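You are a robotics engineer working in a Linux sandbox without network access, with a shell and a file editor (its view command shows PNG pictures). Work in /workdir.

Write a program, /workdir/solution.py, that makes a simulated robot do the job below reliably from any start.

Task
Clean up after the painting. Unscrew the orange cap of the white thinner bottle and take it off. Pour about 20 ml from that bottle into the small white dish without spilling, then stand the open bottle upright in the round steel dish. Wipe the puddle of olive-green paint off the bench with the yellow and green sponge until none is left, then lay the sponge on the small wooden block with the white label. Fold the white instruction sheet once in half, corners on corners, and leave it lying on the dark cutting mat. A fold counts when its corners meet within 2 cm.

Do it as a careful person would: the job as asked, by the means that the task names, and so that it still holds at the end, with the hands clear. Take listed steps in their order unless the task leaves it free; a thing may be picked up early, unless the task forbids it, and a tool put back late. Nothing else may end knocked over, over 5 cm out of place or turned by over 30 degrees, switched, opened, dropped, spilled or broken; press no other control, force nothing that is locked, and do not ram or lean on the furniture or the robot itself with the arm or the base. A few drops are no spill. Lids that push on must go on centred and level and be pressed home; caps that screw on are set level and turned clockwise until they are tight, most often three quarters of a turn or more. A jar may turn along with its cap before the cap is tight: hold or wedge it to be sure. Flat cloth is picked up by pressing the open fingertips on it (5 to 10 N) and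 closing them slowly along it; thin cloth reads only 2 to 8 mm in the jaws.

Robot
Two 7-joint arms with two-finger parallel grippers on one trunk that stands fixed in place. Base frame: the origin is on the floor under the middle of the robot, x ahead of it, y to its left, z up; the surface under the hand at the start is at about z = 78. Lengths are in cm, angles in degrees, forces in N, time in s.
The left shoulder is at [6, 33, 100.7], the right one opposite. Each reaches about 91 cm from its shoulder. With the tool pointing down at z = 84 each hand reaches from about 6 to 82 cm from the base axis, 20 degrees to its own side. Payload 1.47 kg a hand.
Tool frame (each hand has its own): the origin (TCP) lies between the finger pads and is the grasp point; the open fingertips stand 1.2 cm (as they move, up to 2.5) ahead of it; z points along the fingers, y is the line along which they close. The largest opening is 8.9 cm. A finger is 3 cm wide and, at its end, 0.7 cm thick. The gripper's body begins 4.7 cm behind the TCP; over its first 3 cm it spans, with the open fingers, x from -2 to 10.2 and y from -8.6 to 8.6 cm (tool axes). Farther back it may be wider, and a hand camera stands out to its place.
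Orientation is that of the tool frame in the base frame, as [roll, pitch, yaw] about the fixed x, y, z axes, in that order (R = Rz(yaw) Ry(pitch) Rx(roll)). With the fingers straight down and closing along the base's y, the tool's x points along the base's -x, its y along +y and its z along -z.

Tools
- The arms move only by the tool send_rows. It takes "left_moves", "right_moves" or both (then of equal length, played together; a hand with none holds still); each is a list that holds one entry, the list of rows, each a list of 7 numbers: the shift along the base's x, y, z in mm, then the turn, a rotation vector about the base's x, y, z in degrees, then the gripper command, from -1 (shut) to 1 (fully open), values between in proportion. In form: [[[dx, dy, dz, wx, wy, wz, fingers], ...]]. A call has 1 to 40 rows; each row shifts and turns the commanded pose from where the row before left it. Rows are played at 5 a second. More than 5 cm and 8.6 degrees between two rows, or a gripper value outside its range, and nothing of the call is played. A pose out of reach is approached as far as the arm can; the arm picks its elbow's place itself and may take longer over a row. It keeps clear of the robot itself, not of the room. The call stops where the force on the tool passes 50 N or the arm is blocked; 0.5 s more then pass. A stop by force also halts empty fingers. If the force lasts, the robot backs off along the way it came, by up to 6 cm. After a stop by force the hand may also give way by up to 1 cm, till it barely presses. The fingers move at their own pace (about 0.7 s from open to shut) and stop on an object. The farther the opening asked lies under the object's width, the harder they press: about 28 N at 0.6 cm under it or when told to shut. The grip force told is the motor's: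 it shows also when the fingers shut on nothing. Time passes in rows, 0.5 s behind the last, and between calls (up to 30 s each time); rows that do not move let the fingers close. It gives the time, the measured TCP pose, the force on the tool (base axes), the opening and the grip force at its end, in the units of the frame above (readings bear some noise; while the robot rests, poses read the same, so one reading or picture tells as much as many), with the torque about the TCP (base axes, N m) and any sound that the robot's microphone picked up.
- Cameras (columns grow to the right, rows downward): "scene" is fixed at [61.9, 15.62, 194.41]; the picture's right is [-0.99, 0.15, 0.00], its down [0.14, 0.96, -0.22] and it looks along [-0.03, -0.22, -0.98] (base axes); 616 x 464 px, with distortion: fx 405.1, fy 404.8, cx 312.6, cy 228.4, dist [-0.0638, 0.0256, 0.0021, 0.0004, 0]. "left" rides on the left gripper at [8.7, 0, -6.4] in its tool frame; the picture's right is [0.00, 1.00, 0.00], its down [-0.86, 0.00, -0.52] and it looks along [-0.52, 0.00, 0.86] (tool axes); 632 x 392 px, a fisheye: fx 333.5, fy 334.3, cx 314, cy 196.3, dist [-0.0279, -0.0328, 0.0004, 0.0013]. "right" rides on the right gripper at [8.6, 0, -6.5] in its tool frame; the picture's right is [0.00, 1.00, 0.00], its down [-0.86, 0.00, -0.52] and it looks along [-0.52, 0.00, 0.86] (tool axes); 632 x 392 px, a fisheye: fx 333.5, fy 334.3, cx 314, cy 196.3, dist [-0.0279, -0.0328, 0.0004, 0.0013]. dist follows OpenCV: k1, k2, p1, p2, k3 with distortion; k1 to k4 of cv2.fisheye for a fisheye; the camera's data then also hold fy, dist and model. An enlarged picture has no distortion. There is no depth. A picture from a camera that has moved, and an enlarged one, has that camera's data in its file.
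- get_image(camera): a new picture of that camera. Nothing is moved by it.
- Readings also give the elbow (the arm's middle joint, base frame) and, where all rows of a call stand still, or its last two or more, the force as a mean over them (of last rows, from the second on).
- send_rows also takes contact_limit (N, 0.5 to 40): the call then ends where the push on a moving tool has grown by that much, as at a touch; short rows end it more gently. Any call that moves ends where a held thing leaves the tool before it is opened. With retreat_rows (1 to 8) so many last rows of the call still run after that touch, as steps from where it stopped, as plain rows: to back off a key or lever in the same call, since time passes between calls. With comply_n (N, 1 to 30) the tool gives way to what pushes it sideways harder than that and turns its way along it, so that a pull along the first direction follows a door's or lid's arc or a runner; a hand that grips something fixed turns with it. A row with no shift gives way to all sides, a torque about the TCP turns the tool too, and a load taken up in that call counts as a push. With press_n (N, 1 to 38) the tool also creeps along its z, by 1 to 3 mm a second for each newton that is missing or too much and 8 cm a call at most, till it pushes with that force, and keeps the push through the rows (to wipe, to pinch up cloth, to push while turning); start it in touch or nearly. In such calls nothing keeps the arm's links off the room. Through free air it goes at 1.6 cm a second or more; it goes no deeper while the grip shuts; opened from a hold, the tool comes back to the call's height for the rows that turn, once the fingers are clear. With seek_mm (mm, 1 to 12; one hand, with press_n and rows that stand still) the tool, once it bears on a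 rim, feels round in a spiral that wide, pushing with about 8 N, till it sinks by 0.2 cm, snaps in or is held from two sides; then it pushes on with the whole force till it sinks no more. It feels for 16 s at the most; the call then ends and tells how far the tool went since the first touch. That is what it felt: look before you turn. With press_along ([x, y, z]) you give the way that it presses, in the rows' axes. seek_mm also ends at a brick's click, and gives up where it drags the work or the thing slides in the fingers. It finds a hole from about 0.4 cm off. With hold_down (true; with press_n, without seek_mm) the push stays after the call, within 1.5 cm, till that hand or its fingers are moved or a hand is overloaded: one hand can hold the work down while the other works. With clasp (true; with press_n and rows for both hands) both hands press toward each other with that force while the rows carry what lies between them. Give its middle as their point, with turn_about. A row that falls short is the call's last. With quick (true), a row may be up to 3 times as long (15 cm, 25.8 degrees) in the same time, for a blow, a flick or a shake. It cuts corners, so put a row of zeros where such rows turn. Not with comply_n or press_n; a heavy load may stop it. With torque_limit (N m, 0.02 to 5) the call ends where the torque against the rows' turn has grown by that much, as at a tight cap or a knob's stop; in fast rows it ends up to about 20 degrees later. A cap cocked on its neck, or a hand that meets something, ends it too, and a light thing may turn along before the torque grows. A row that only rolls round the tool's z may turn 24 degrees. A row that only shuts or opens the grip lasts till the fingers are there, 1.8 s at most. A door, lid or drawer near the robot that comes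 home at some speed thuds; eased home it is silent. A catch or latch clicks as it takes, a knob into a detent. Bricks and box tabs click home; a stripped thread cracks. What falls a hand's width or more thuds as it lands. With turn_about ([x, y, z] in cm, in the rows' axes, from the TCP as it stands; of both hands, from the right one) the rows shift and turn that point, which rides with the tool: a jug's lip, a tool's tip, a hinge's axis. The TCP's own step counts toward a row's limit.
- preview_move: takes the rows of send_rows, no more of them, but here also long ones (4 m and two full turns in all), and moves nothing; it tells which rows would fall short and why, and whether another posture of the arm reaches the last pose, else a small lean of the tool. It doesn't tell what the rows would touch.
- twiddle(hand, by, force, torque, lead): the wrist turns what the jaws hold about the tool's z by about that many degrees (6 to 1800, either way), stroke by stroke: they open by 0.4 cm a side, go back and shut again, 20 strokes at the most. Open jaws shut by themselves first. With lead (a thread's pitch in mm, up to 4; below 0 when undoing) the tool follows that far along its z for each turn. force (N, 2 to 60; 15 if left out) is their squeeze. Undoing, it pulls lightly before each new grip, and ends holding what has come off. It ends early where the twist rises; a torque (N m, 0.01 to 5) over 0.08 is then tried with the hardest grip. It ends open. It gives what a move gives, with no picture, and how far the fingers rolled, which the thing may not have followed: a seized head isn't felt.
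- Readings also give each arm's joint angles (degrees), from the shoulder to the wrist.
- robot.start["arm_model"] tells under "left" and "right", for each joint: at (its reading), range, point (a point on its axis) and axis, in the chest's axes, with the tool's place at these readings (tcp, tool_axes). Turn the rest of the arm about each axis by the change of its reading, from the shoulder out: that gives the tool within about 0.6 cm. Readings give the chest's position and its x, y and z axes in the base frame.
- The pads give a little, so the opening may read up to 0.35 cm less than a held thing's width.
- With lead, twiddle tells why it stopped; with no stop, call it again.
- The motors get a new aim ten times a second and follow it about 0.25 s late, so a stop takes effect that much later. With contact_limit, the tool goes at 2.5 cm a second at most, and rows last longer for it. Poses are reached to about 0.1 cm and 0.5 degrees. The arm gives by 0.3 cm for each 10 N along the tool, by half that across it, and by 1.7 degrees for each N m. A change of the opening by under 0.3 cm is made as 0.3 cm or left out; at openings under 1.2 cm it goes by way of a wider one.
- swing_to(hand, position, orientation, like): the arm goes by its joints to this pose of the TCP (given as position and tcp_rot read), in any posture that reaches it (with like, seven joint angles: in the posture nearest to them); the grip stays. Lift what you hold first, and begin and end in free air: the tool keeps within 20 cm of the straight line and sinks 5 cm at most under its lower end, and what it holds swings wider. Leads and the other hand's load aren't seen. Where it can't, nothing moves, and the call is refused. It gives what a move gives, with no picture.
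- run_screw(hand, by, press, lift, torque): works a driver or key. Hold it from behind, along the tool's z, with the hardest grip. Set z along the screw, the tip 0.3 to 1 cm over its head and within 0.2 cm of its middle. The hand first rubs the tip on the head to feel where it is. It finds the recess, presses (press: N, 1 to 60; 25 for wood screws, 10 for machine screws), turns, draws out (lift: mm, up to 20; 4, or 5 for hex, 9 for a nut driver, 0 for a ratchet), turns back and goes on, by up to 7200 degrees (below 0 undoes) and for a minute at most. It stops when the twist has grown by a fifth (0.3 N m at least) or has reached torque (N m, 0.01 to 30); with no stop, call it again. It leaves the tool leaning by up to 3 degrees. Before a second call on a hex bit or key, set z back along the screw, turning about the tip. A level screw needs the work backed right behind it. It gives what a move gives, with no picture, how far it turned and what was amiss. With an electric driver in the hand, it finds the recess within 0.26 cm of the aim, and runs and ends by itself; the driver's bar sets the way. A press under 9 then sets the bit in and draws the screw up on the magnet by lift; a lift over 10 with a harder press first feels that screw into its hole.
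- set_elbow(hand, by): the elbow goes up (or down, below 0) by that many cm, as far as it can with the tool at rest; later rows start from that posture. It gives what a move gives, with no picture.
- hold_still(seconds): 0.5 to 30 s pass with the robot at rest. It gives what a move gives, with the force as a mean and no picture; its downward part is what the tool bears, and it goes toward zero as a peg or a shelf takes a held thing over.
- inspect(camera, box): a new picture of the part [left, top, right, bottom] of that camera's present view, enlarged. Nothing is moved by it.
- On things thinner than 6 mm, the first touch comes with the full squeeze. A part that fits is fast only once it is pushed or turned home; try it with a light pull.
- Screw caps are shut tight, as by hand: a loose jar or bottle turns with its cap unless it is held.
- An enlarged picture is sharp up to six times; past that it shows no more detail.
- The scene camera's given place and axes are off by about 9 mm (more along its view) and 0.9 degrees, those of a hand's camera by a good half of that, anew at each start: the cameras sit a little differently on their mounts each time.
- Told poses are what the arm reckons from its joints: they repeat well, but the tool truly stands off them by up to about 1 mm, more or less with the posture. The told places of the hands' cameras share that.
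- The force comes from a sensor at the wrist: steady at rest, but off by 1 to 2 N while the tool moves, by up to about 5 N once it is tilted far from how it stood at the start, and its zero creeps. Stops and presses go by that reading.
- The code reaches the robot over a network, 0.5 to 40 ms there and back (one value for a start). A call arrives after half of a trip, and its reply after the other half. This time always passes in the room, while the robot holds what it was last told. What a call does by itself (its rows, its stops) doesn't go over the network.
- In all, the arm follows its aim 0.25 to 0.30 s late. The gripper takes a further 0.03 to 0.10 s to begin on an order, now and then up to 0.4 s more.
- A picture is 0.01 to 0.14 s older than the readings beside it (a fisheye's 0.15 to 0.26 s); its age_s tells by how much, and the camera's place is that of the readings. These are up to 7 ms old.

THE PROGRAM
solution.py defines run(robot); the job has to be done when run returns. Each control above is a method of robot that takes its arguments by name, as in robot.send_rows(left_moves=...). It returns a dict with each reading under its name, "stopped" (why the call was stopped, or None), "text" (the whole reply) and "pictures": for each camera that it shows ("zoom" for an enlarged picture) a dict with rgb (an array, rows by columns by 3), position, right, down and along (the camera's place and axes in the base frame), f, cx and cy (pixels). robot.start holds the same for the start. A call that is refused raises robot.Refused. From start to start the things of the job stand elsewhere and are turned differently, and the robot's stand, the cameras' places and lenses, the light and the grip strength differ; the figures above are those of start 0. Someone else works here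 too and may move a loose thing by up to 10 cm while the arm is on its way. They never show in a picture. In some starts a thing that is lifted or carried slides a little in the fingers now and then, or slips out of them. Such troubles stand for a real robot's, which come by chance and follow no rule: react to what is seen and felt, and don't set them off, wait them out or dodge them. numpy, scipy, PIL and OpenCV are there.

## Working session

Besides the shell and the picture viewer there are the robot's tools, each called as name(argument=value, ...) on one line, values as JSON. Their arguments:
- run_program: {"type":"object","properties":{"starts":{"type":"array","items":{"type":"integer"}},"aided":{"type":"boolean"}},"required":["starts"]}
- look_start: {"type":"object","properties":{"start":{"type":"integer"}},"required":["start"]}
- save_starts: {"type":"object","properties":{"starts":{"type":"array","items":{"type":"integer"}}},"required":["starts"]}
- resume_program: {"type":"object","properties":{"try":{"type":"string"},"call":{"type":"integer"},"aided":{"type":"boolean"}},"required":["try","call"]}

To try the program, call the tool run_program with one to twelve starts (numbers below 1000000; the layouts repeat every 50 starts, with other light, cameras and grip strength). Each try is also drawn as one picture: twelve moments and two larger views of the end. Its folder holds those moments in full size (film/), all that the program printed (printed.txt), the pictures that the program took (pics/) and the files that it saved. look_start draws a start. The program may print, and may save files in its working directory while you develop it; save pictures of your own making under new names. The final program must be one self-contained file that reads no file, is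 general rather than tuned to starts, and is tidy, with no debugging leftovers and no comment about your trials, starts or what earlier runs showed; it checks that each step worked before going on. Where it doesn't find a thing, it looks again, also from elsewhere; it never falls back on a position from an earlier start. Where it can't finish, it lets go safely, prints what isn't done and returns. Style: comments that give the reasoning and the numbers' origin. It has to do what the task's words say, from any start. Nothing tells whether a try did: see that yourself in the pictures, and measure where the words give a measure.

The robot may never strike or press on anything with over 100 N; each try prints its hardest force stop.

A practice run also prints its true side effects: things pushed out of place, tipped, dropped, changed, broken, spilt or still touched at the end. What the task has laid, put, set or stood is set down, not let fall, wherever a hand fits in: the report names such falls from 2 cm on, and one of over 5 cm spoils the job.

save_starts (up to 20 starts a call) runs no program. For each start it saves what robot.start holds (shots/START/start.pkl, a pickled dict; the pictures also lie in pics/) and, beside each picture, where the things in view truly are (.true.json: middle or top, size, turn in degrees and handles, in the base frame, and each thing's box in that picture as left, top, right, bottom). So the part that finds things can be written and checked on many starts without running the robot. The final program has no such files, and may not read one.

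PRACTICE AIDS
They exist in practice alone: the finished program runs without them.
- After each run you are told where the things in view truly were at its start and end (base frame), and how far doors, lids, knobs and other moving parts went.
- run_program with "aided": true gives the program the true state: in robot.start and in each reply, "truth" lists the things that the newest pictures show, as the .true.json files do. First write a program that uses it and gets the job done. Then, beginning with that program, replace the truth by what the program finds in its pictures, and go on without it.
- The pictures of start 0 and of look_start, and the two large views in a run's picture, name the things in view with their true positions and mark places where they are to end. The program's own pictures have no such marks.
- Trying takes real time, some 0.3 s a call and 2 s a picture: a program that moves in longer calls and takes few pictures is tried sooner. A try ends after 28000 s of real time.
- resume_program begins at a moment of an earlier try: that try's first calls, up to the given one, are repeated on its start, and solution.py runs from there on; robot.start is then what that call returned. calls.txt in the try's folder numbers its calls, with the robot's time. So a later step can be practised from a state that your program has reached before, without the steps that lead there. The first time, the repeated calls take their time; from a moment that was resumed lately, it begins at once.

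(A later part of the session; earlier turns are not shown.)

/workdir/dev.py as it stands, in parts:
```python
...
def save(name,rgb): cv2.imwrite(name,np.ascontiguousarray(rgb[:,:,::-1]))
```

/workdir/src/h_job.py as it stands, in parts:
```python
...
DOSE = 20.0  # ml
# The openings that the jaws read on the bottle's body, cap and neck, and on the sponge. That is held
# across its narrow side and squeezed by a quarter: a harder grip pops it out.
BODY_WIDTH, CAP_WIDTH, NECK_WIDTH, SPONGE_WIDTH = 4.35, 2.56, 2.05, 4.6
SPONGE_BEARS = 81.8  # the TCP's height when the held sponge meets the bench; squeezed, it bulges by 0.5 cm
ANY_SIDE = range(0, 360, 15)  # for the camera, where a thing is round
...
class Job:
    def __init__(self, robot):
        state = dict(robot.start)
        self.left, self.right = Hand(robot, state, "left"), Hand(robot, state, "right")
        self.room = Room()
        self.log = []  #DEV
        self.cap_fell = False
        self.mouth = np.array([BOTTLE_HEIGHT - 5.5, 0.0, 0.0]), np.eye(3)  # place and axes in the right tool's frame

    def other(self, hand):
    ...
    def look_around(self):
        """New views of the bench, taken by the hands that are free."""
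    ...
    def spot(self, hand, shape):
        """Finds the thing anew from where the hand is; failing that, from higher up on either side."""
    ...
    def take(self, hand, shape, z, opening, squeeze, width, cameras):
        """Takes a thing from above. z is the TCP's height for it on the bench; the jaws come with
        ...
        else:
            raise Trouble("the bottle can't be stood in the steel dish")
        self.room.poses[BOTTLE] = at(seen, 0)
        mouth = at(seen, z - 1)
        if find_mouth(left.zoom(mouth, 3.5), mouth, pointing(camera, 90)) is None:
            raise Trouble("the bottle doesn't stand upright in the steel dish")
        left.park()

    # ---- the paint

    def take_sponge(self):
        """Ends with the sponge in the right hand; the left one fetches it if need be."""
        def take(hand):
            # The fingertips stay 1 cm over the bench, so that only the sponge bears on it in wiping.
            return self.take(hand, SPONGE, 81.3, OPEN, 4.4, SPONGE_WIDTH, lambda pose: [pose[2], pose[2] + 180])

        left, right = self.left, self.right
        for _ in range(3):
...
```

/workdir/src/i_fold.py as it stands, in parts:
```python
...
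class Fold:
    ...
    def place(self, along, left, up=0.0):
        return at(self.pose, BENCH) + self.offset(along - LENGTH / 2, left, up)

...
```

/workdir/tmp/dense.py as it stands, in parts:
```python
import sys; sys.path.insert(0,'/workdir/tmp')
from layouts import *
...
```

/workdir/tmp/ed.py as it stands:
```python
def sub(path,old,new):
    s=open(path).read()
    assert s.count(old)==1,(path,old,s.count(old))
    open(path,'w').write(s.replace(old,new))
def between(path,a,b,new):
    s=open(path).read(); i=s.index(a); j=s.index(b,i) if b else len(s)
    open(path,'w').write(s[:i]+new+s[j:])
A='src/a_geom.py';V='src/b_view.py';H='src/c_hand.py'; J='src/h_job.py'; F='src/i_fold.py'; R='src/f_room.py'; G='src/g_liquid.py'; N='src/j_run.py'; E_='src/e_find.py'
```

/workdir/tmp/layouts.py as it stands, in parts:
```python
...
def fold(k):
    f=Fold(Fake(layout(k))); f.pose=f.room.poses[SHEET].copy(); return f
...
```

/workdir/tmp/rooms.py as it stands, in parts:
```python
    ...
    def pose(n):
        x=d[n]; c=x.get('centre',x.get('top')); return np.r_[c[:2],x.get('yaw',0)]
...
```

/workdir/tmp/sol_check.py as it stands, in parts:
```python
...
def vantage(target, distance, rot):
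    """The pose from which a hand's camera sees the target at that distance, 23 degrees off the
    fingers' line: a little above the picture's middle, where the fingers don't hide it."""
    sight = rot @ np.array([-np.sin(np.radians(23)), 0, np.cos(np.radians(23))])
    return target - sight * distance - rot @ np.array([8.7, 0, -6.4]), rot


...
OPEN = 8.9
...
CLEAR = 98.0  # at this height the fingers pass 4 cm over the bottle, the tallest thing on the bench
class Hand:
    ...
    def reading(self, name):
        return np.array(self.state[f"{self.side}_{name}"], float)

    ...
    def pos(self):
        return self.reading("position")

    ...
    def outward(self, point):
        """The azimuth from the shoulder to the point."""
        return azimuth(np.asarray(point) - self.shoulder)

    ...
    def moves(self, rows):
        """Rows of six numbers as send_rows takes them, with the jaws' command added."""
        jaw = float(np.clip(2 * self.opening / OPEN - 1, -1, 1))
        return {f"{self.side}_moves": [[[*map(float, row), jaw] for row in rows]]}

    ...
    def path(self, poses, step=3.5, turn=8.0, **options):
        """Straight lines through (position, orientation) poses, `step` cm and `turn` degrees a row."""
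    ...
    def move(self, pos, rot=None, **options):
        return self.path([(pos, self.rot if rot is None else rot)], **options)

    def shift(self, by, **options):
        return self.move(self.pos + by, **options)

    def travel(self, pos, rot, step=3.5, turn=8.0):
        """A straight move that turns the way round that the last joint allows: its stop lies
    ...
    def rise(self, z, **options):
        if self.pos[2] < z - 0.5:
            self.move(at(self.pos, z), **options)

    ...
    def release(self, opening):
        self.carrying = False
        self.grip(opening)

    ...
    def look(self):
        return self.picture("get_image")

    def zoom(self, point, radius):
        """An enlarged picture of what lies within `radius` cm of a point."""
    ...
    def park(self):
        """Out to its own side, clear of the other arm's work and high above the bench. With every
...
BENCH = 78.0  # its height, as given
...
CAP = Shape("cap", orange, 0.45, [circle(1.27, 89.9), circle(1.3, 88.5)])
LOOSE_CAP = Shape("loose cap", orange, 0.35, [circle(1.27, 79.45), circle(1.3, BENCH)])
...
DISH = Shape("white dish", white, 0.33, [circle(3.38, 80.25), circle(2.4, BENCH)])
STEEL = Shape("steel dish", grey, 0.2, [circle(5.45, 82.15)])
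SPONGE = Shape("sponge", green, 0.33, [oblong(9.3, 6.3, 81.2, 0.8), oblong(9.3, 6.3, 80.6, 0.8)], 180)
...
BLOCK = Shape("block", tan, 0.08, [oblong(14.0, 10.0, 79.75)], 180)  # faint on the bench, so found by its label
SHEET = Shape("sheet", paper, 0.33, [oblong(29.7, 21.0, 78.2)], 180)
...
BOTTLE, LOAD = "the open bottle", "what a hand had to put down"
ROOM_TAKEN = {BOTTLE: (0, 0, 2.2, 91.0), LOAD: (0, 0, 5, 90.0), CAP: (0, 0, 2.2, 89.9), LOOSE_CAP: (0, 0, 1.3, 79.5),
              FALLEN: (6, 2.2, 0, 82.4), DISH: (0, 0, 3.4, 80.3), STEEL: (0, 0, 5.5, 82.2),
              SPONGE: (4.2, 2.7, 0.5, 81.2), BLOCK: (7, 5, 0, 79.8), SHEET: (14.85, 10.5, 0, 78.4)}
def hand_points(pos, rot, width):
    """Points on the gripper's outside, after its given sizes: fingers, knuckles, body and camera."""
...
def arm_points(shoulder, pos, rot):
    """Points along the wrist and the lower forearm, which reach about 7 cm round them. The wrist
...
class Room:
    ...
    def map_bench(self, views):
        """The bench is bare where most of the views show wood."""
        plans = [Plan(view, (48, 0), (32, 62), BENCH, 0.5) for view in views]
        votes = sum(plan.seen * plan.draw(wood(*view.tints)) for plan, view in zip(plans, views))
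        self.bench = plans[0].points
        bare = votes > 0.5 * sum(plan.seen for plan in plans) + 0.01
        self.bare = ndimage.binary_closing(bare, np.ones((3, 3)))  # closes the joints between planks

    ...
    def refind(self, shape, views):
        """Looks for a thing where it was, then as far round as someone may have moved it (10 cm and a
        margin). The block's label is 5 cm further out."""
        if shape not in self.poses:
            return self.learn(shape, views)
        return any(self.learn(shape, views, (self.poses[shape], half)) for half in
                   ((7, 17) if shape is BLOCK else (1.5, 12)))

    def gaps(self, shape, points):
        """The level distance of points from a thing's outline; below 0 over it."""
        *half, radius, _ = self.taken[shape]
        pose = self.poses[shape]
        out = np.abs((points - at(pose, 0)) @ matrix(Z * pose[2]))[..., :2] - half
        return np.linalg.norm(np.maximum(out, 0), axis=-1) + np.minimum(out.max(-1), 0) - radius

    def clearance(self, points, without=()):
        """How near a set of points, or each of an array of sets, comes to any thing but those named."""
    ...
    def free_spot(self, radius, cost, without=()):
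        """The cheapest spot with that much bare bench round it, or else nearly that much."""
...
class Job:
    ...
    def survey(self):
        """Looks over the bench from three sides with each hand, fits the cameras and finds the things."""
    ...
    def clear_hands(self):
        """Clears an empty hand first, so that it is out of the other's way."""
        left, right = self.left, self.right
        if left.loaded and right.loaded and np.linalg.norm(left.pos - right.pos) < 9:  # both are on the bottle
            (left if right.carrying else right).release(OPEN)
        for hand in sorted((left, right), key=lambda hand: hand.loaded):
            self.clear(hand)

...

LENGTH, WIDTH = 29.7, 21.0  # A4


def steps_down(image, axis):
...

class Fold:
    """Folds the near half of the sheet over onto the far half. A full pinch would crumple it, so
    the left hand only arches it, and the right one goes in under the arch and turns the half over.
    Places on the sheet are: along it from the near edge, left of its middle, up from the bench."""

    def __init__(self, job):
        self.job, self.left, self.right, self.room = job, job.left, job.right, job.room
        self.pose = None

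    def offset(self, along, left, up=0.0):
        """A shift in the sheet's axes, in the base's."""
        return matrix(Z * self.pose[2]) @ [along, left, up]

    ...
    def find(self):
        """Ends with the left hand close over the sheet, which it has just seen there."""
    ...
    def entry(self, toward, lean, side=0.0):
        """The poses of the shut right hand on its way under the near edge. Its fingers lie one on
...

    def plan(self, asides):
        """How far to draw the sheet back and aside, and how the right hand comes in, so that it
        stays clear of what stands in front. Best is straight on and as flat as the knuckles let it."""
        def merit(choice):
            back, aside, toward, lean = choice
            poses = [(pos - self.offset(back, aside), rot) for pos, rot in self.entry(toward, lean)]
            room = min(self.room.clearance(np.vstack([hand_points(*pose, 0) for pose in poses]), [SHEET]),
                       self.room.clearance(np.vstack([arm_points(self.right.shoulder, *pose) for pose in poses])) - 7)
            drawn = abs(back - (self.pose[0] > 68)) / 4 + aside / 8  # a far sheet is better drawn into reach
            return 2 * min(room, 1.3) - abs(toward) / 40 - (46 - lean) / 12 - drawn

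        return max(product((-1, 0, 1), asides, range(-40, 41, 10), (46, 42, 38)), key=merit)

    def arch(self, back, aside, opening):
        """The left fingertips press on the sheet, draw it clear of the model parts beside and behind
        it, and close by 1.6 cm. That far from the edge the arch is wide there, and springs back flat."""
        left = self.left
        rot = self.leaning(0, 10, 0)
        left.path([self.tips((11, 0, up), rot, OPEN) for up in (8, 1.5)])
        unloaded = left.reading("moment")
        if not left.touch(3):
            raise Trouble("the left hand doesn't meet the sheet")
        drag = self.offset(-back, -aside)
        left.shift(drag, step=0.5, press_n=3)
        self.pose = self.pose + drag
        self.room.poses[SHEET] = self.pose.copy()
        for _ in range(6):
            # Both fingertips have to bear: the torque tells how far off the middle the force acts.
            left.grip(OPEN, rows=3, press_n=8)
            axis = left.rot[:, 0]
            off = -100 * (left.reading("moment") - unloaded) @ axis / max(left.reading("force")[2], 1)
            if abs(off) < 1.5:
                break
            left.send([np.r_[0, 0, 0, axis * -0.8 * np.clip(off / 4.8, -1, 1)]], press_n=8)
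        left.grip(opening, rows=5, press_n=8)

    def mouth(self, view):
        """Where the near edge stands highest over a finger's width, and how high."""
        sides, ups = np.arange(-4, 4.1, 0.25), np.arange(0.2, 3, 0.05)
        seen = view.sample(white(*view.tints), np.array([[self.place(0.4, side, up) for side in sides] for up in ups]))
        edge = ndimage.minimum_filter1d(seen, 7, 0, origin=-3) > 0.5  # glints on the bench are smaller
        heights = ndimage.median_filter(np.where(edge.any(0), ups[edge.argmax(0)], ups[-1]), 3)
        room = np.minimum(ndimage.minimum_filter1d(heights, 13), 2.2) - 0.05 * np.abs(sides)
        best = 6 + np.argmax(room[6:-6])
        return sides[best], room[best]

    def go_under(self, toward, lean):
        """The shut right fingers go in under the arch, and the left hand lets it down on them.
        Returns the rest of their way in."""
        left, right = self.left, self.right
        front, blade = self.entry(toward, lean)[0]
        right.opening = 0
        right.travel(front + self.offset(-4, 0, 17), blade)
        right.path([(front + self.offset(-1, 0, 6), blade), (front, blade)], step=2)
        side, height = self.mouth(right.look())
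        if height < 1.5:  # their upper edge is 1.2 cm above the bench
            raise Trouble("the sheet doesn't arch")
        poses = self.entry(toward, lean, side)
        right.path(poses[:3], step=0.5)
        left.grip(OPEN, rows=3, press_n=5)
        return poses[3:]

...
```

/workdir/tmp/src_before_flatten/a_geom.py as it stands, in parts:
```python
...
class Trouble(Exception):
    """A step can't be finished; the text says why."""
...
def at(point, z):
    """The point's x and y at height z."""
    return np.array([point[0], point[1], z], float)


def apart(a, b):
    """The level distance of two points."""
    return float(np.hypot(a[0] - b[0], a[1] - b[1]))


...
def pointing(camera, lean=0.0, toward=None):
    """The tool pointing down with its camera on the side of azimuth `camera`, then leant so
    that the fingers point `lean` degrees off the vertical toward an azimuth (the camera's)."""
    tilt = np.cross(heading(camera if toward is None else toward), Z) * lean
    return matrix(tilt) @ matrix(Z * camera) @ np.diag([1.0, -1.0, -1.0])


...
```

```bash
cd /workdir; grep -h "^  mouth \[" runs/0[56]*/log.txt | awk '{print $(NF-1)}' | sort -n | uniq -c; sed -n 1,12p src/f_room.py | head -3; grep -n "def hand_points" -A10 src/f_room.py; sed -n 335,372p src/i_fold.py; cat src/j_run.py | tail -22; cat inject.py | head -60
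```

```text
      1 -2.0
      1 -0.75
      3 -0.5
      5 -0.25
     20 0.0
      1 [0.22
     12 [0.23
     13 [0.24
     33 [0.25
     45 [0.26
     74 [0.27
    107 [0.28
    156 [0.29
    598 [0.3
      1 0.1
     67 0.2
      8 0.25
     10 0.5
      1 0.75
from e_find import *
from c_hand import *

16:def hand_points(pos, rot, width):
17-    """Points on the gripper's outside, after its given sizes: fingers, knuckles, body and camera."""
18-    side, tip = width / 2, tip_ahead(width)
19-    finger = (side, tip), (side + 0.8, tip), (side + 1.5, -2.0), (3.9 + 0.38 * width, -3.5), (6.3 + 0.26 * width, -5.0)
20-    half = [(x, y, z) for x in (-1.5, 1.5) for y, z in finger]
21-    half += [(x, y, -7.0) for x in (-3.8, 0, 3.8) for y in (0, 3.0, 6.0)]
22-    half += [(x, 2.0, z) for x in (7.0, 10.2) for z in (-4.7, -8.0)]
23-    return pos + np.vstack([half, np.multiply(half, [1, -1, 1])]) @ rot.T
24-
25-
26-def arm_points(shoulder, pos, rot):
        if right.pos[2] < CLEAR:
            along = (right.pos - self.place(0, 0)) @ heading(self.pose[2])
            right.shift(self.offset(-5, 0, 4) if along < 8 else self.offset(0, 0, 10), step=1.5)
        left.shift(2 * Z)
        left.rise(CLEAR)
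        right.park()

    def run(self):
        """Each new attempt at turning the half over arches the sheet a little higher."""
        for attempt in range(4):
            self.find()
            back, aside, toward, lean = self.plan([0] if attempt else [2.5, 4])
            print('  plan', back, aside, toward, lean)  #DEV
            try:
                self.arch(back, aside, 7.3 - 0.2 * attempt)
                self.lift(self.go_under(toward, lean))
                self.align()
                break
            except Trouble:
                print('  RETRY', sys.exc_info()[1])  #DEV
                self.back_out()
        else:
            raise Trouble("the near half doesn't come over")
        for _ in range(2):  # a fold that stands open is pressed again
            self.crease()
            far, _ = self.outline()
            if far is not None:
                self.flatten_edge(far[0])
            if self.corners_meet():
                return
        raise Trouble("the folded sheet's corners don't meet")
            return True
        except Exception as trouble:
            import traceback; print('FAIL', what, repr(trouble), traceback.format_exc().split('File ')[-2][:150].replace('\n', ' '), '' if isinstance(trouble, (Trouble, robot.Refused)) else 'CRASH ' + traceback.format_exc())  #DEV
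            undone.append(f"{what} ({trouble})")
            return False

    if not attempt("the whole job", job.survey):
        print("Not done:", undone[0])
        return
    if attempt("opening the bottle, pouring and standing it in the steel dish", job.despite_slips, job.uncap, CAP):
        attempt("laying the cap aside", job.free_left_hand)
        attempt("pouring 20 ml into the white dish", job.pour)
        attempt("standing the bottle in the steel dish", job.stand_bottle)
    attempt("clearing the hands", job.clear_hands)
    if job.cap_fell:
        attempt("picking up the fallen cap", job.despite_slips, job.put_cap_aside, LOOSE_CAP)
    attempt("wiping up the paint", job.despite_slips, job.wipe, SPONGE)
    attempt("laying the sponge on the block", job.despite_slips, job.lay_sponge, SPONGE)
    attempt("clearing the hands", job.clear_hands)
    attempt("folding the sheet", Fold(job).run)
    attempt("clearing the hands", job.clear_hands)
    print("Not done: " + "; ".join(undone) if undone else "The job is done.")
"""Development only: stages troubles, chosen by the thousands of the start number."""
import sys,os,re
from dev import *
from i_fold import *
def stack(): 
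    f=sys._getframe(); out=[]
    while f: out.append(f.f_code.co_name); f=f.f_back
    return out
def install(start):
    Fold.note=lambda *a: None
    kind=start//1000; rng=np.random.default_rng(start); done={}
    def once(key,n=1):
        done[key]=done.get(key,0)+1; return done[key]==n
    def falsify(job,shape,lo=6,hi=10,turn=30):
        if shape in job.room.poses and once(shape.name):
            job.room.poses[shape]=job.room.poses[shape]+at(heading(rng.uniform(0,360))*rng.uniform(lo,hi),rng.uniform(-turn,turn)*bool(shape.period))
            print('  INJECT moved',shape.name,job.room.poses[shape])
    def before(cls,name,fn):
        old=getattr(cls,name)
        def new(self,*a,**k): fn(self,*a); return old(self,*a,**k)
        new.__name__=name; setattr(cls,name,new)
    if kind==2:
        before(Job,'take',lambda j,hand,shape,*a: falsify(j,shape))
        before(Job,'pour',lambda j: falsify(j,DISH))
        before(Job,'stand_bottle',lambda j: falsify(j,STEEL))
        before(Job,'lay_sponge',lambda j: falsify(j,BLOCK))
        before(Fold,'find',lambda f: falsify(f.job,SHEET,4,8,10))
    drops={3:[('left',['travel','lift_standing'],1,0.15)],
           4:[('right',['travel','bring_bottle'],1,0.5),('left',['travel','free_left_hand'],1,0.8),('right',['travel','wipe'],4,0.5),('right',['travel','lay_sponge'],1,0.7)],
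           5:[('left',['travel','take_sponge'],1,0.5),('right',['move','lay_sponge'],2,0.9),('left',['shift','lift_cap'],1,[0.3,0.9][start%2])]}.get(kind,[])
    if drops:
        old=Hand.send
        def send(self,rows,**options):
            for i,(side,names,n,part) in enumerate(drops):
                st=stack()
                if self.side==side and (self.carrying and not options or names[-1]=='lift_cap') and all(x in st for x in names) and once(i,n):
                    k=max(int(len(rows)*part),1); keep=self.opening
                    m=self.moves(rows[:k])[f'{side}_moves'][0][:30]
                    self.opening=OPEN if self.width>3.5 else 4.5; tail=(list(rows[k:k+2])+[np.zeros(6)]*3)[:3]
                    m+=self.moves(tail)[f'{side}_moves'][0]; self.opening=keep
                    self.state.update(self.robot.send_rows(**{f'{side}_moves':[m]}))
                    print('  INJECT drop',side,names,self.pos)
                    return old(self,[np.zeros(6)]) or ('left' if names[-1]=='lift_cap' else None)
            return old(self,rows,**options)
        Hand.send=send
    if kind==6:  # as after sliding by some mm
        old_take=Job.take
        def take(self,hand,shape,z,*a): return old_take(self,hand,shape,z+0.7,*a)
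        Job.take=take
    if kind==7:
        def stuck(self): raise Trouble('injected: the cap is stuck')
        Job.lift_cap=stuck
```

```bash
cd /workdir; cp -r src tmp/src_066; cat > tmp/e5.py <<'EOF'
import sys; sys.path.insert(0,'tmp')
from ed import *
sub(R,'''    half = [(x, y, z) for x in (-1.5, 1.5) for y, z in finger]
    half += [(x, y, -7.0) for x in (-3.8, 0, 3.8) for y in (0, 3.0, 6.0)]
''','''    # They lie about 1 cm apart along the fingers: the edge of a rim would fit in between wider ones.
    outline = np.vstack([np.linspace(*ends, 5)[1:] for ends in zip(finger, finger[1:] + ((6.0, -7.0),))])
    half = [(x, y, z) for x in (-1.5, 0, 1.5) for y, z in [finger[0], *outline[3:]]]
    half += [(x, y, -7.0) for x in (-3.8, 0, 3.8) for y in (0, 3.0, 6.0)]
''')
between(F,"    def plan(self, asides):","    def arch(self",'''    def drawn(self, poses, back, aside):
        """Where those poses will be once the sheet has been drawn that far."""
        return [(pos - self.offset(back, aside), rot) for pos, rot in poses]

    def leeway(self, poses):
        """How near the shut right hand and its forearm come in these poses to what stands in front."""
        return min(self.room.clearance(np.vstack([hand_points(*pose, 0) for pose in poses]), [SHEET]),
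                   self.room.clearance(np.vstack([arm_points(self.right.shoulder, *pose) for pose in poses])) - 7)

    def plan(self, asides):
        """How far to draw the sheet back and aside, and how the right hand comes in, so that it
        stays clear of what stands in front. Best is straight on and as flat as the knuckles let it."""
        def merit(choice):
            back, aside, toward, lean = choice
            room = self.leeway(self.drawn(self.entry(toward, lean), back, aside))
            drawn = abs(back - (self.pose[0] > 68)) / 4 + aside / 8  # a far sheet is better drawn into reach
            return 2 * min(room, LEEWAY + 0.1) - abs(toward) / 40 - (46 - lean) / 12 - drawn

        return max(product((-1, 0, 1), asides, range(-40, 41, 10), (46, 42, 38)), key=merit)

    def clear_dish(self, aside):
        """Slides the white dish to the nearest spot that leaves the straight way under the sheet free."""
        room, start = self.room, at(self.room.poses[DISH], BENCH)
        hand = np.vstack([hand_points(*pose, 0) for pose in self.drawn(self.entry(0, 46), 1, aside)])
        low = cKDTree(hand[hand[:, 2] < DISH.top + 2, :2])

        def cost(points):
            blocked = low.query(points[..., :2])[0] < DISH.radius + 2
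            way = np.linspace(start, points, 6)
            for shape in room.poses.keys() - {DISH}:
                # The open fingers take up 6 cm round the dish's middle; higher up, the camera takes 11.
                wanted = DISH.radius + 1 if shape is SHEET else 12 if shape is BOTTLE else 6
                blocked |= room.gaps(shape, way).min(0) < min(wanted, room.gaps(shape, start))
            return np.where(blocked, np.inf, np.linalg.norm(points - start, axis=-1))

        if self.job.dish_stood is None:
            self.job.dish_stood = start
        self.left.park()
        self.job.slide_dish(room.free_spot(6.5, cost, [DISH]))

    def prepare(self, asides):
        """Finds the sheet and plans the way in. A knock would spill the white dish, so that is
        moved first if the hand can't pass it safely."""
        for _ in range(3):
            self.find()
            back, aside, toward, lean = self.plan(asides)
            hand = np.vstack([hand_points(*pose, 0) for pose in self.drawn(self.entry(toward, lean), back, aside)])
            print('  leeway', self.room.clearance(hand, self.room.poses.keys() - {DISH}), self.room.clearance(hand, [SHEET]))  #DEV
            if self.room.clearance(hand, self.room.poses.keys() - {DISH}) >= LEEWAY:
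                return back, aside, toward, lean
            self.clear_dish(asides[0])
        raise Trouble("the white dish stays in the way")

''')
sub(F,'''LENGTH, WIDTH = 29.7, 21.0  # A4
''','''LENGTH, WIDTH = 29.7, 21.0  # A4
LEEWAY = 1.2  # cm round the hand; a thing's place is known to 0.3, and the gripper's outline to about as much
''')
sub(F,'''    def mouth(self, view):
        """Where the near edge stands highest over a finger's width, and how high."""''','''    def mouth(self, view, toward, lean):
        """Where the near edge stands highest over a finger's width and the hand has room, and how high."""''')
sub(F,'''        best = 6 + np.argmax(room[6:-6])
''','''        leeways = np.minimum([self.leeway(self.entry(toward, lean, side)) for side in sides], 1.0)
        best = 6 + np.argmax(np.where(leeways >= leeways[sides == 0], room, -np.inf)[6:-6])
''')
sub(F,"self.mouth(right.look())","self.mouth(right.look(), toward, lean)")
sub(F,'''        for attempt in range(4):
            self.find()
            back, aside, toward, lean = self.plan([0] if attempt else [2.5, 4])
''','''        views = self.job.look_around()  # the bench as it is now, with the paint gone
        self.room.map_bench(views)
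        self.room.refind(DISH, views)
        for attempt in range(4):
            back, aside, toward, lean = self.prepare([0] if attempt else [2.5, 4])
''')
sub(J,'''        self.cap_fell = False
''','''        self.cap_fell = False
        self.dish_stood = None  # where the white dish belongs, once it has been slid out of the way
''')
sub(J,'''# The openings that the jaws read on the bottle's body, cap and neck, and on the sponge. That is held
# across its narrow side and squeezed by a quarter: a harder grip pops it out.
BODY_WIDTH, CAP_WIDTH, NECK_WIDTH, SPONGE_WIDTH = 4.35, 2.56, 2.05, 4.6
''','''# The openings that the jaws read on the bottle's body, cap and neck, on the white dish and on the sponge.
# That is held across its narrow side and squeezed by a quarter: a harder grip pops it out.
BODY_WIDTH, CAP_WIDTH, NECK_WIDTH, DISH_WIDTH, SPONGE_WIDTH = 4.35, 2.56, 2.05, 6.55, 4.6
''')
sub(J,'''    # ---- the paint
''','''    def slide_dish(self, goal):
        """Slides the white dish over the bench, slowly and held from both sides, so that the thinner stays in."""
        right, room = self.right, self.room
        z = 80.7  # the pads on its rim, the fingertips 0.7 cm over the bench

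        def cameras(pose):
            """The sides that leave the gripper room all the way."""
            way = np.linspace(at(pose, z), at(goal, z), 8)
            sides = right.outward(pose) + np.arange(-120, 121, 15)
            rooms = np.array([room.clearance(np.vstack([hand_points(pos, pointing(side), OPEN) for pos in way]),
                                             [DISH, SHEET]) for side in sides])
            return sides[rooms >= min(rooms.max(), 2)]

        for _ in range(3):
            if not self.take(right, DISH, z, OPEN, 6.2, DISH_WIDTH, cameras):
                break
            right.carrying = False  # the bench bears it
            right.move(at(goal, right.pos[2]), step=0.4, contact_limit=5)
            print('  slid', right.pos, right.reading('force'), right.width)  #DEV
            room.poses[DISH] = at(right.pos, 0)
            right.release(OPEN)
            right.shift(3 * Z, step=1.5)
            right.rise(CLEAR)
            if apart(self.spot(right, DISH), goal) < 1:
                return right.park()
        raise Trouble("the white dish can't be slid over the bench")

    # ---- the paint
''')
sub(N,'''    attempt("folding the sheet", Fold(job).run)
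    attempt("clearing the hands", job.clear_hands)
''','''    attempt("folding the sheet", Fold(job).run)
    attempt("clearing the hands", job.clear_hands)
    if job.dish_stood is not None:
        attempt("putting the white dish back", job.slide_dish, job.dish_stood)
        attempt("clearing the hands", job.clear_hands)
''')
EOF
python tmp/e5.py; grep -n "import" src/a_geom.py src/head.txt
```

```text
src/a_geom.py:1:import time
src/a_geom.py:2:from contextlib import suppress
src/a_geom.py:3:from functools import cached_property
src/a_geom.py:4:from itertools import product
src/a_geom.py:6:import cv2
src/a_geom.py:7:import numpy as np
src/a_geom.py:8:from scipy import ndimage
src/a_geom.py:9:from scipy.optimize import least_squares, minimize
src/a_geom.py:10:from scipy.spatial.transform import Rotation
```

```bash
cd /workdir; sed -i 's/^from scipy.spatial.transform import Rotation/from scipy.spatial import KDTree\n&/' src/a_geom.py; sed -i 's/cKDTree/KDTree/' src/i_fold.py; cat > tmp/tplan.py <<'EOF'
import sys,io,contextlib; sys.path.insert(0,'/workdir/tmp')
from layouts import *
def test(k,dish=None,quiet=False):
    f=fold(k); r=f.room
    if dish is not None: r.poses[DISH]=at(f.place(*dish),0)
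    rows,cols=np.mgrid[:128,:248]; r.bench=np.dstack([16+rows*.5,-62+cols*.5,np.full(rows.shape,78.)]); r.bare=np.ones(rows.shape,bool)
    f.find=lambda:None; f.left.park=lambda:None; f.job.dish_stood=None; moves=[]
    def slide(goal): moves.append((goal-at(r.poses[DISH],78))[:2].round(1).tolist()); r.poses[DISH]=at(goal,0)
    f.job.slide_dish=slide
    t=time.time(); o=io.StringIO()
    try:
        with contextlib.redirect_stdout(o): c=f.prepare([2.5,4])
    except Trouble as e: c=repr(e)
    L=[[round(float(x),1) for x in l.split()[1:]] for l in o.getvalue().splitlines()]
    if moves or L[-1][1]<2.5 or dish is not None: print(k,dish,c,L,moves,round(time.time()-t,2))
for k in range(50): test(k)
for k in (41,45,8):
  for d in ((-5,0),(-5,4),(-8,0),(-12,0),(-5,8)): test(k,d)
EOF
python tmp/tplan.py
```

```text
4 None (0, 2.5, -30, 46) [[16.6, 1.8]] [] 0.82
5 None (0, 2.5, 0, 42) [[1.3, 1.3]] [] 0.81
7 None (0, 2.5, 0, 46) [[2.3, 2.3]] [] 0.86
8 None (0, 2.5, -20, 46) [[8.7, 1.3]] [] 0.86
10 None (-1, 2.5, 0, 46) [[1.7, 1.7]] [] 0.78
17 None (0, 2.5, 0, 46) [[2.2, 2.2]] [] 0.69
23 None (-1, 2.5, -40, 46) [[1.3, 1.3]] [] 0.7
26 None (-1, 2.5, 0, 46) [[11.1, 1.7]] [] 0.7
27 None (0, 2.5, -10, 46) [[16.4, 1.3]] [] 0.69
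28 None (0, 2.5, -10, 46) [[1.3, 1.3]] [] 0.7
30 None (0, 2.5, -30, 46) [[2.2, 2.2]] [] 0.67
31 None (0, 2.5, 0, 46) [[2.1, 2.1]] [] 0.66
33 None (1, 2.5, -20, 46) [[1.7, 1.7]] [] 0.83
34 None (0, 2.5, 0, 46) [[2.3, 2.3]] [] 0.86
38 None (0, 2.5, 0, 46) [[1.2, 1.2], [2.1, 2.1]] [[3.4, -5.9]] 1.86
39 None (-1, 2.5, 0, 46) [[1.6, 1.6]] [] 0.76
41 None (0, 2.5, 0, 46) [[-0.0, -0.0], [2.3, 2.3]] [[0.2, -5.9]] 1.73
42 None (1, 2.5, 0, 46) [[2.2, 2.2]] [] 0.78
44 None (0, 2.5, 0, 46) [[2.3, 2.3]] [] 0.84
45 None (0, 2.5, 0, 46) [[0.8, 0.8], [2.1, 2.1]] [[0.0, -3.8]] 1.84
49 None (0, 2.5, 0, 46) [[1.4, 1.4]] [] 0.69
41 (-5, 0) (0, 2.5, 0, 46) [[-0.0, -0.0], [2.0, 2.0]] [[-1.9, 5.4]] 1.58
41 (-5, 4) (0, 2.5, 0, 46) [[1.6, 1.6]] [] 0.69
41 (-8, 0) (-1, 4, 30, 46) [[1.5, 1.5]] [] 0.7
41 (-12, 0) (0, 4, 30, 46) [[2.0, 2.0]] [] 0.79
41 (-5, 8) (0, 2.5, 0, 46) [[2.0, 2.0]] [] 0.74
45 (-5, 0) (0, 2.5, 0, 46) [[-0.0, -0.0], [2.0, 2.0]] [[-1.9, 5.4]] 1.67
45 (-5, 4) (0, 2.5, 0, 46) [[1.6, 1.6]] [] 0.75
45 (-8, 0) (-1, 4, 30, 46) [[1.5, 1.5]] [] 0.75
45 (-12, 0) (0, 4, 30, 46) [[2.0, 2.0]] [] 0.75
45 (-5, 8) (0, 2.5, 0, 46) [[2.0, 2.0]] [] 0.74
8 (-5, 0) Trouble('the white dish stays in the way') [[0.3, 0.3], [1.1, 1.1], [1.1, 1.1]] [[-1.4, 4.9], [0.0, 0.0], [0.0, 0.0]] 2.8
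8 (-5, 4) Trouble('the white dish stays in the way') [[0.8, 0.8], [1.1, 1.1], [1.1, 1.1]] [[-1.1, 0.9], [0.0, 0.0], [0.0, 0.0]] 2.82
8 (-8, 0) Trouble('the white dish stays in the way') [[0.5, 0.5], [1.1, 1.1], [1.1, 1.1]] [[1.6, 5.1], [0.0, 0.0], [0.0, 0.0]] 2.78
8 (-12, 0) Trouble('the white dish stays in the way') [[0.5, 0.5], [1.2, 1.2], [1.0, 1.0]] [[4.6, 5.9], [1.0, 0.0], [0.0, 0.0]] 2.85
8 (-5, 8) (0, 2.5, -20, 46) [[1.8, 1.3]] [] 0.84
```

```bash
cd /workdir; cat > tmp/e6.py <<'EOF'
import sys; sys.path.insert(0,'tmp')
from ed import *
between(F,"    def drawn(self, poses","    def arch(self",'''    def planned(self, back, aside, toward, lean):
        """The poses of that entry, where they will be once the sheet has been drawn back and aside."""
        return [(pos - self.offset(back, aside), rot) for pos, rot in self.entry(toward, lean)]

    def leeway(self, poses):
        """How near the shut right hand and its forearm come in these poses to what stands in front."""
        return min(self.room.clearance(shut_hand(poses), [SHEET]),
                   self.room.clearance(np.vstack([arm_points(self.right.shoulder, *pose) for pose in poses])) - 7)

    def plan(self, asides):
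        """How far to draw the sheet back and aside, and how the right hand comes in, so that it
        stays clear of what stands in front. Best is straight on and as flat as the knuckles let it."""
        def merit(choice):
            back, aside, toward, lean = choice
            room = min(self.leeway(self.planned(*choice)), LEEWAY + 0.1)
            drawn = abs(back - (self.pose[0] > 68)) / 4 + aside / 8  # a far sheet is better drawn into reach
            return 2 * room - abs(toward) / 40 - (46 - lean) / 12 - drawn

        return max(product((-1, 0, 1), asides, range(-40, 41, 10), (46, 42, 38)), key=merit)

    def clear_dish(self, asides):
        """Slides the white dish to the nearest spot that is 2 cm off the way the hand would take without it."""
        room = self.room
        start = at(room.poses.pop(DISH), BENCH)
        hand = shut_hand(self.planned(*self.plan(asides)))
        room.poses[DISH] = at(start, 0)

        def cost(points):
            blocked = KDTree(hand[hand[:, 2] < DISH.top + 2, :2]).query(points[..., :2])[0] < DISH.radius + 2
            way = np.linspace(start, points, 6)
            for shape in room.poses.keys() - {DISH}:
                # The open fingers take up 6 cm round the dish's middle; higher up, the camera takes 11.
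                wanted = DISH.radius + 1 if shape is SHEET else 12 if shape is BOTTLE else 6
                blocked |= room.gaps(shape, way).min(0) < min(wanted, room.gaps(shape, start) - 0.1)
            return np.where(blocked, np.inf, np.linalg.norm(points - start, axis=-1))

        if self.job.dish_stood is None:
            self.job.dish_stood = start
        self.left.park()
        self.job.slide_dish(room.free_spot(6.5, cost, [DISH]))

    def prepare(self, asides):
        """Finds the sheet and plans the way in. A knock would spill the white dish, so that is
        moved first if the hand can't pass it safely."""
        for _ in range(3):
            self.find()
            choice = self.plan(asides)
            print('  leeway', self.room.clearance(shut_hand(self.planned(*choice)), self.room.poses.keys() - {DISH}), self.leeway(self.planned(*choice)))  #DEV
            if self.room.clearance(shut_hand(self.planned(*choice)), self.room.poses.keys() - {DISH}) >= LEEWAY:
                return choice
            self.clear_dish(asides)
        raise Trouble("the white dish stays in the way")

''')
sub(F,'''class Fold:
''','''def shut_hand(poses):
    """Points on the shut gripper in all those poses."""
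    return np.vstack([hand_points(*pose, 0) for pose in poses])


class Fold:
''')
EOF
python tmp/e6.py; python tmp/tplan.py | tail -22; grep -n "note\|^def \|^class " src/i_fold.py | head -20; python build.py tmp/sol_check.py; awk 'length>120' tmp/sol_check.py
cat > exp_slide.py <<'EOF'
import sys,os,io,contextlib,traceback,pickle; sys.path.insert(0,'/workdir')
from dev import *
from i_fold import *
def setup(robot,poses):
    Fold.note=lambda *a: None
    st=robot.start; st.setdefault('pictures',{})
    for s in ('left','right'): st['pictures'].update(robot.get_image(camera=s)['pictures'])
    j=Job(robot); j.survey()
    print('survey',{getattr(k,'name',k):v for k,v in j.room.poses.items()})
    for k in (CAP,): j.room.poses.pop(k,None)
    j.room.poses.update({k:np.array(v,float) for k,v in poses.items()}); j.room.taken[SPONGE]=(*ROOM_TAKEN[SPONGE][:3],83.0)
    return j
def run(robot):
    with open('log.txt','w',buffering=1) as f, contextlib.redirect_stdout(f):
        try:
            j=setup(robot,{STEEL:(47.5,26,0),BOTTLE:(47.2,26.1,0),BLOCK:(29.7,-45.1,-1),SPONGE:(29.7,-45.1,-1),LOOSE_CAP:(40.9,46.2,0)})
            Fold(j).run(); j.clear_hands()
            print('fold done',j.dish_stood)
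            if j.dish_stood is not None: j.slide_dish(j.dish_stood); j.clear_hands()
            L=j.left; m=at(j.room.poses[DISH],80)
            L.travel(*vantage(m,30,pointing(L.outward(m),23))); L.zoom(m,12); L.park()
        except Exception: traceback.print_exc(file=f)
    print(''.join(l for l in open('log.txt') if not l.startswith(('  dab','  end','  printed','  swing','  STOP')))[-2500:])
EOF
cat > solution.py <<'EOF'
import sys; sys.path.insert(0,'/workdir')
import exp_slide
def run(robot): exp_slide.run(robot)
EOF
```

```text
38 None (0, 2.5, 0, 46) [[1.2, 1.2], [2.2, 2.2]] [[-0.1, -7.4]] 2.75
39 None (-1, 2.5, 0, 46) [[1.6, 1.6]] [] 0.86
41 None (0, 2.5, 0, 46) [[-0.0, -0.0], [2.6, 2.6]] [[0.2, -6.4]] 2.73
42 None (1, 2.5, 0, 46) [[2.2, 2.2]] [] 0.87
44 None (0, 2.5, 0, 46) [[2.3, 2.3]] [] 0.84
45 None (0, 2.5, 0, 46) [[0.8, 0.8], [2.6, 2.6]] [[0.5, -4.3]] 2.75
49 None (0, 2.5, 0, 46) [[1.4, 1.4]] [] 0.87
41 (-5, 0) (0, 2.5, 0, 46) [[-0.0, -0.0], [2.0, 2.0]] [[-1.9, 5.9]] 2.59
41 (-5, 4) (0, 2.5, 0, 46) [[1.6, 1.6]] [] 0.72
41 (-8, 0) (-1, 4, 30, 46) [[1.5, 1.5]] [] 0.87
41 (-12, 0) (0, 4, 30, 46) [[2.0, 2.0]] [] 0.83
41 (-5, 8) (0, 2.5, 0, 46) [[2.0, 2.0]] [] 0.81
45 (-5, 0) (0, 2.5, 0, 46) [[-0.0, -0.0], [2.0, 2.0]] [[-1.9, 5.9]] 2.6
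45 (-5, 4) (0, 2.5, 0, 46) [[1.6, 1.6]] [] 0.72
45 (-8, 0) (-1, 4, 30, 46) [[1.5, 1.5]] [] 0.73
45 (-12, 0) (0, 4, 30, 46) [[2.0, 2.0]] [] 0.77
45 (-5, 8) (0, 2.5, 0, 46) [[2.0, 2.0]] [] 0.92
8 (-5, 0) (0, 2.5, -20, 46) [[0.3, 0.3], [2.7, 1.3]] [[-0.9, 13.9]] 2.56
8 (-5, 4) (0, 2.5, -20, 46) [[0.8, 0.8], [2.7, 1.3]] [[-0.6, 9.9]] 2.64
8 (-8, 0) (0, 2.5, -20, 46) [[0.5, 0.5], [2.7, 1.3]] [[2.1, 14.1]] 2.53
8 (-12, 0) (0, 2.5, -20, 46) [[0.5, 0.5], [2.0, 1.3]] [[5.1, 9.9]] 2.42
8 (-5, 8) (0, 2.5, -20, 46) [[1.8, 1.3]] [] 0.88
10:def steps_down(image, axis):
16:def light_at(view, pose, along, across, turn):
22:def find_end(view, pose):
34:def ending_at(pose, end, aside=0.0):
40:def printed(view, pose, end):
48:def refine_sheet(view, pose):
63:def shut_hand(poses):
68:class Fold:
92:    def note(self, tag, *hands):  #DEV
231:        self.note('arch', right)  #DEV
270:        self.note('dived', right)  #DEV
280:        self.note('top', right)  #DEV
296:        self.note('down', right)  #DEV
302:            self.note('laid', right)  #DEV
317:        self.note('final', right)  #DEV
354:        self.note('end', left)  #DEV
```

resume_program(try="066_start41", call=218)

```text
start 41: the program ran to its end; ended at 767 s after 170 calls; force stops 0; side effects: none; picture: runs/067_start41/film.png
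truly, at the start (base frame, cm): thinner bottle middle [48.9, -32.2, 83.8], turned 11.0 degrees; white mixing dish middle [45.3, -3.6, 79.1], turned 87.0 degrees; dish top [47.5, 26.0, 79.4], turned -90.0 degrees; sponge middle [34.5, 32.0, 79.6]; wooden display base middle [29.7, -45.1, 78.9], turned -91.0 degrees; instruction sheet middle [65.7, 2.5, 78.3], its own corners [[50.2, 11.8, 78.0], [51.7, -8.9, 78.0], [81.1, -6.8, 78.3], [79.6, 13.9, 78.4]], 100% lying open; cutting mat top [75.3, 3.8, 78.3], turned -90.0 degrees; thinner cap middle [48.9, -32.2, 89.2], turned 11.0 degrees; timer dial middle [57.5, -33.5, 82.8], turned to 0.0 degrees (shut 0.0, open 355.0); kitchen timer middle [57.5, -33.5, 79.7], turned -90.0 degrees; black computer mouse middle [63.0, -21.9, 80.1], turned -87.0 degrees; right mouse button middle [65.6, -23.5, 81.0], turned to -0.0 degrees (shut 0.0, open 2.0); left mouse button middle [65.3, -20.0, 81.0], turned to -0.0 degrees (shut 0.0, open 2.0); steel parts dish middle [47.5, 26.0, 80.1], turned -90.0 degrees
truly, at the end (base frame, cm): thinner bottle middle [47.1, 26.1, 85.2], turned -90.0 degrees; white mixing dish middle [45.3, -3.7, 79.1], turned 87.0 degrees; dish top [47.5, 26.0, 79.4], turned -90.0 degrees; sponge middle [29.7, -45.2, 81.3]; wooden display base middle [29.7, -45.1, 78.9], turned -91.0 degrees; instruction sheet middle [72.0, 0.2, 78.7], its own corners [[78.2, 11.1, 78.6], [79.8, -9.6, 78.4], [80.0, -9.6, 78.3], [78.3, 11.2, 78.4]], 51% lying open; cutting mat top [75.3, 3.8, 78.3], turned -90.0 degrees; thinner cap middle [40.9, 46.2, 78.7], turned -64.0 degrees; timer dial middle [57.5, -33.5, 82.8], turned to 0.0 degrees (shut 0.0, open 355.0); wooden stirrer middle [55.7, 60.5, 78.1], turned -88.0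 degrees; tweezer leg middle [53.7, -65.9, 78.4], turned to -0.0 degrees (shut 0.0, open 6.0); steel tweezers middle [54.3, -66.7, 78.4], turned -90.0 degrees; steel parts dish middle [47.5, 26.0, 80.1], turned -90.0 degrees; pencil middle [60.0, -57.5, 78.4], turned -2.0 degrees; yellow paint brush middle [59.2, 59.0, 78.2], turned -96.0 degrees; kitchen timer middle [57.5, -33.5, 79.7], turned -90.0 degrees
truly, parts that move: timer dial turns from 0 (shut) to 355 (open) degrees: 0 at the start, 0 to 0 on the way, 0 at the end; right mouse button turns from 0 (shut) to 2 (open) degrees: -0 at the start, -0 to -0 on the way, -0 at the end; left mouse button turns from 0 (shut) to 2 (open) degrees: -0 at the start, -0 to -0 on the way, -0 at the end; lamp head turns from -25 (shut) to 45 (open) degrees: 0 at the start, 0 to 0 on the way, 0 at the end; tweezer leg turns from 0 (shut) to 6 (open) degrees: -0 at the start, -0 to -0 on the way, -0 at the end; nipper handle turns from 0 (shut) to 18 (open) degrees: -0 at the start, -0 to -0 on the way, -0 at the end; scroll wheel turns from 0 (shut) to 360 (open) degrees: 0 at the start, 0 to 0 on the way, 0 at the end
  calib 867 723 0.083 [ 0.75 -0.09 -0.75 -0.45 -0.29 -0.18 -0.    0.09  0.46 -0.24  0.12  0.54]
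  NOT found cap [(array([ 75.32, -11.32,   0.  ]), np.float64(0.4219584329539341))] ((48, 0), (28, 56))
  found white dish [45.16 -3.75  0.  ] [0.43, 0.26, 0.21]
  found steel dish [47.43 25.89  0.  ] [0.37]
  found sponge [ 29.27 -45.    -1.73] [0.36]
  block end -14 0.02 0
  block end 166 -0.02 0
  block end 0 0.01 0
  block end 180 0.01 0
  block end -106 -0.02 0
  block end 74 0.01 0
  block end 2 -0.0 0
  block end 182 -0.0 0
  NOT found block [] ((48, 0), (28, 56))
  found sheet [65.69  2.46  3.9 ] [0.51, 0.25]
survey {'white dish': array([45.16, -3.75,  0.  ]), 'steel dish': array([47.43, 25.89,  0.  ]), 'sponge': array([ 29.27, -45.  ,  -1.73]), 'sheet': array([65.69,  2.46,  3.9 ])}
  found white dish [45.13 -3.72  0.  ] [0.44]
  found sheet [65.82  2.45  3.94] [0.68, 0.42, 0.33]
  leeway 0.267235173167649 0.267235173167649
  found white dish [45.07 -3.7   0.  ] [0.62]
  hold right 6.75 16.2
  slid [ 45.08 -10.58  80.71] [-0.1 -0.1 -0.3] 6.75
  found white dish [ 45.11 -10.58   0.  ] [0.66]
  found sheet [65.82  2.44  3.95] [0.64, 0.38, 0.31, 0.29]
  leeway 2.8054436865105883 2.8054436865105883
  plan 0 2.5 0 46
  mouth [2.2  1.95 2.2  2.7  2.8  2.55 1.75 0.85 0.2 ] 0.0 2.1999999999999997
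  sides 0.39 10.1 -10.75
  press [-1.2  1.3  6.1] [ 32.5   32.49 114.28]
  covered 0.41025573
  sides 0.38 10.55 -10.35
  press [-1.5  1.2  6. ] [ 30.49  26.79 116.51]
  mismatch 0.10000000000006287
fold done [45.13 -3.72 78.  ]
  found white dish [ 45.14 -10.6    0.  ] [0.69]
  hold right 6.72 15.9
  slid [45.21 -3.75 80.79] [ 0.4 -0.6  0.8] 6.72
  found white dish [45.18 -3.74  0.  ] [0.63]
```

```bash
cd /workdir; ls runs/067_start41/pics | grep png | tr '\n' ' '; python - <<'EOF'
from PIL import Image
import glob
fs=sorted(glob.glob('/workdir/runs/067_start41/pics/*.png'))
W=Image.new('RGB',(1400,800))
W.paste(Image.open(fs[-1]).convert('RGB').resize((760,760)),(0,0))
W.paste(Image.open(fs[-2]).convert('RGB'),(765,0))
W.paste(Image.open([f for f in fs if 'left' in f][-1]).convert('RGB'),(765,400))
W.save('/workdir/tmp/m.png')
EOF
```

```text
255_left.png 256_right.png 259_left.png 261_right.png 263_left.png 265_left.png 269_right.png 271_right.png 275_left.png 277_left.png 279_left.png 282_right.png 285_right.png 287_right.png 291_left.png 297_right.png 305_right.png 310_left.png 320_right.png 325_left.png 334_right.png 340_left.png 343_right.png 345_right.png 347_right.png 349_right.png 394_left.png 413_left.png 420_right.png 428_right.png 433_zoom.png 
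```

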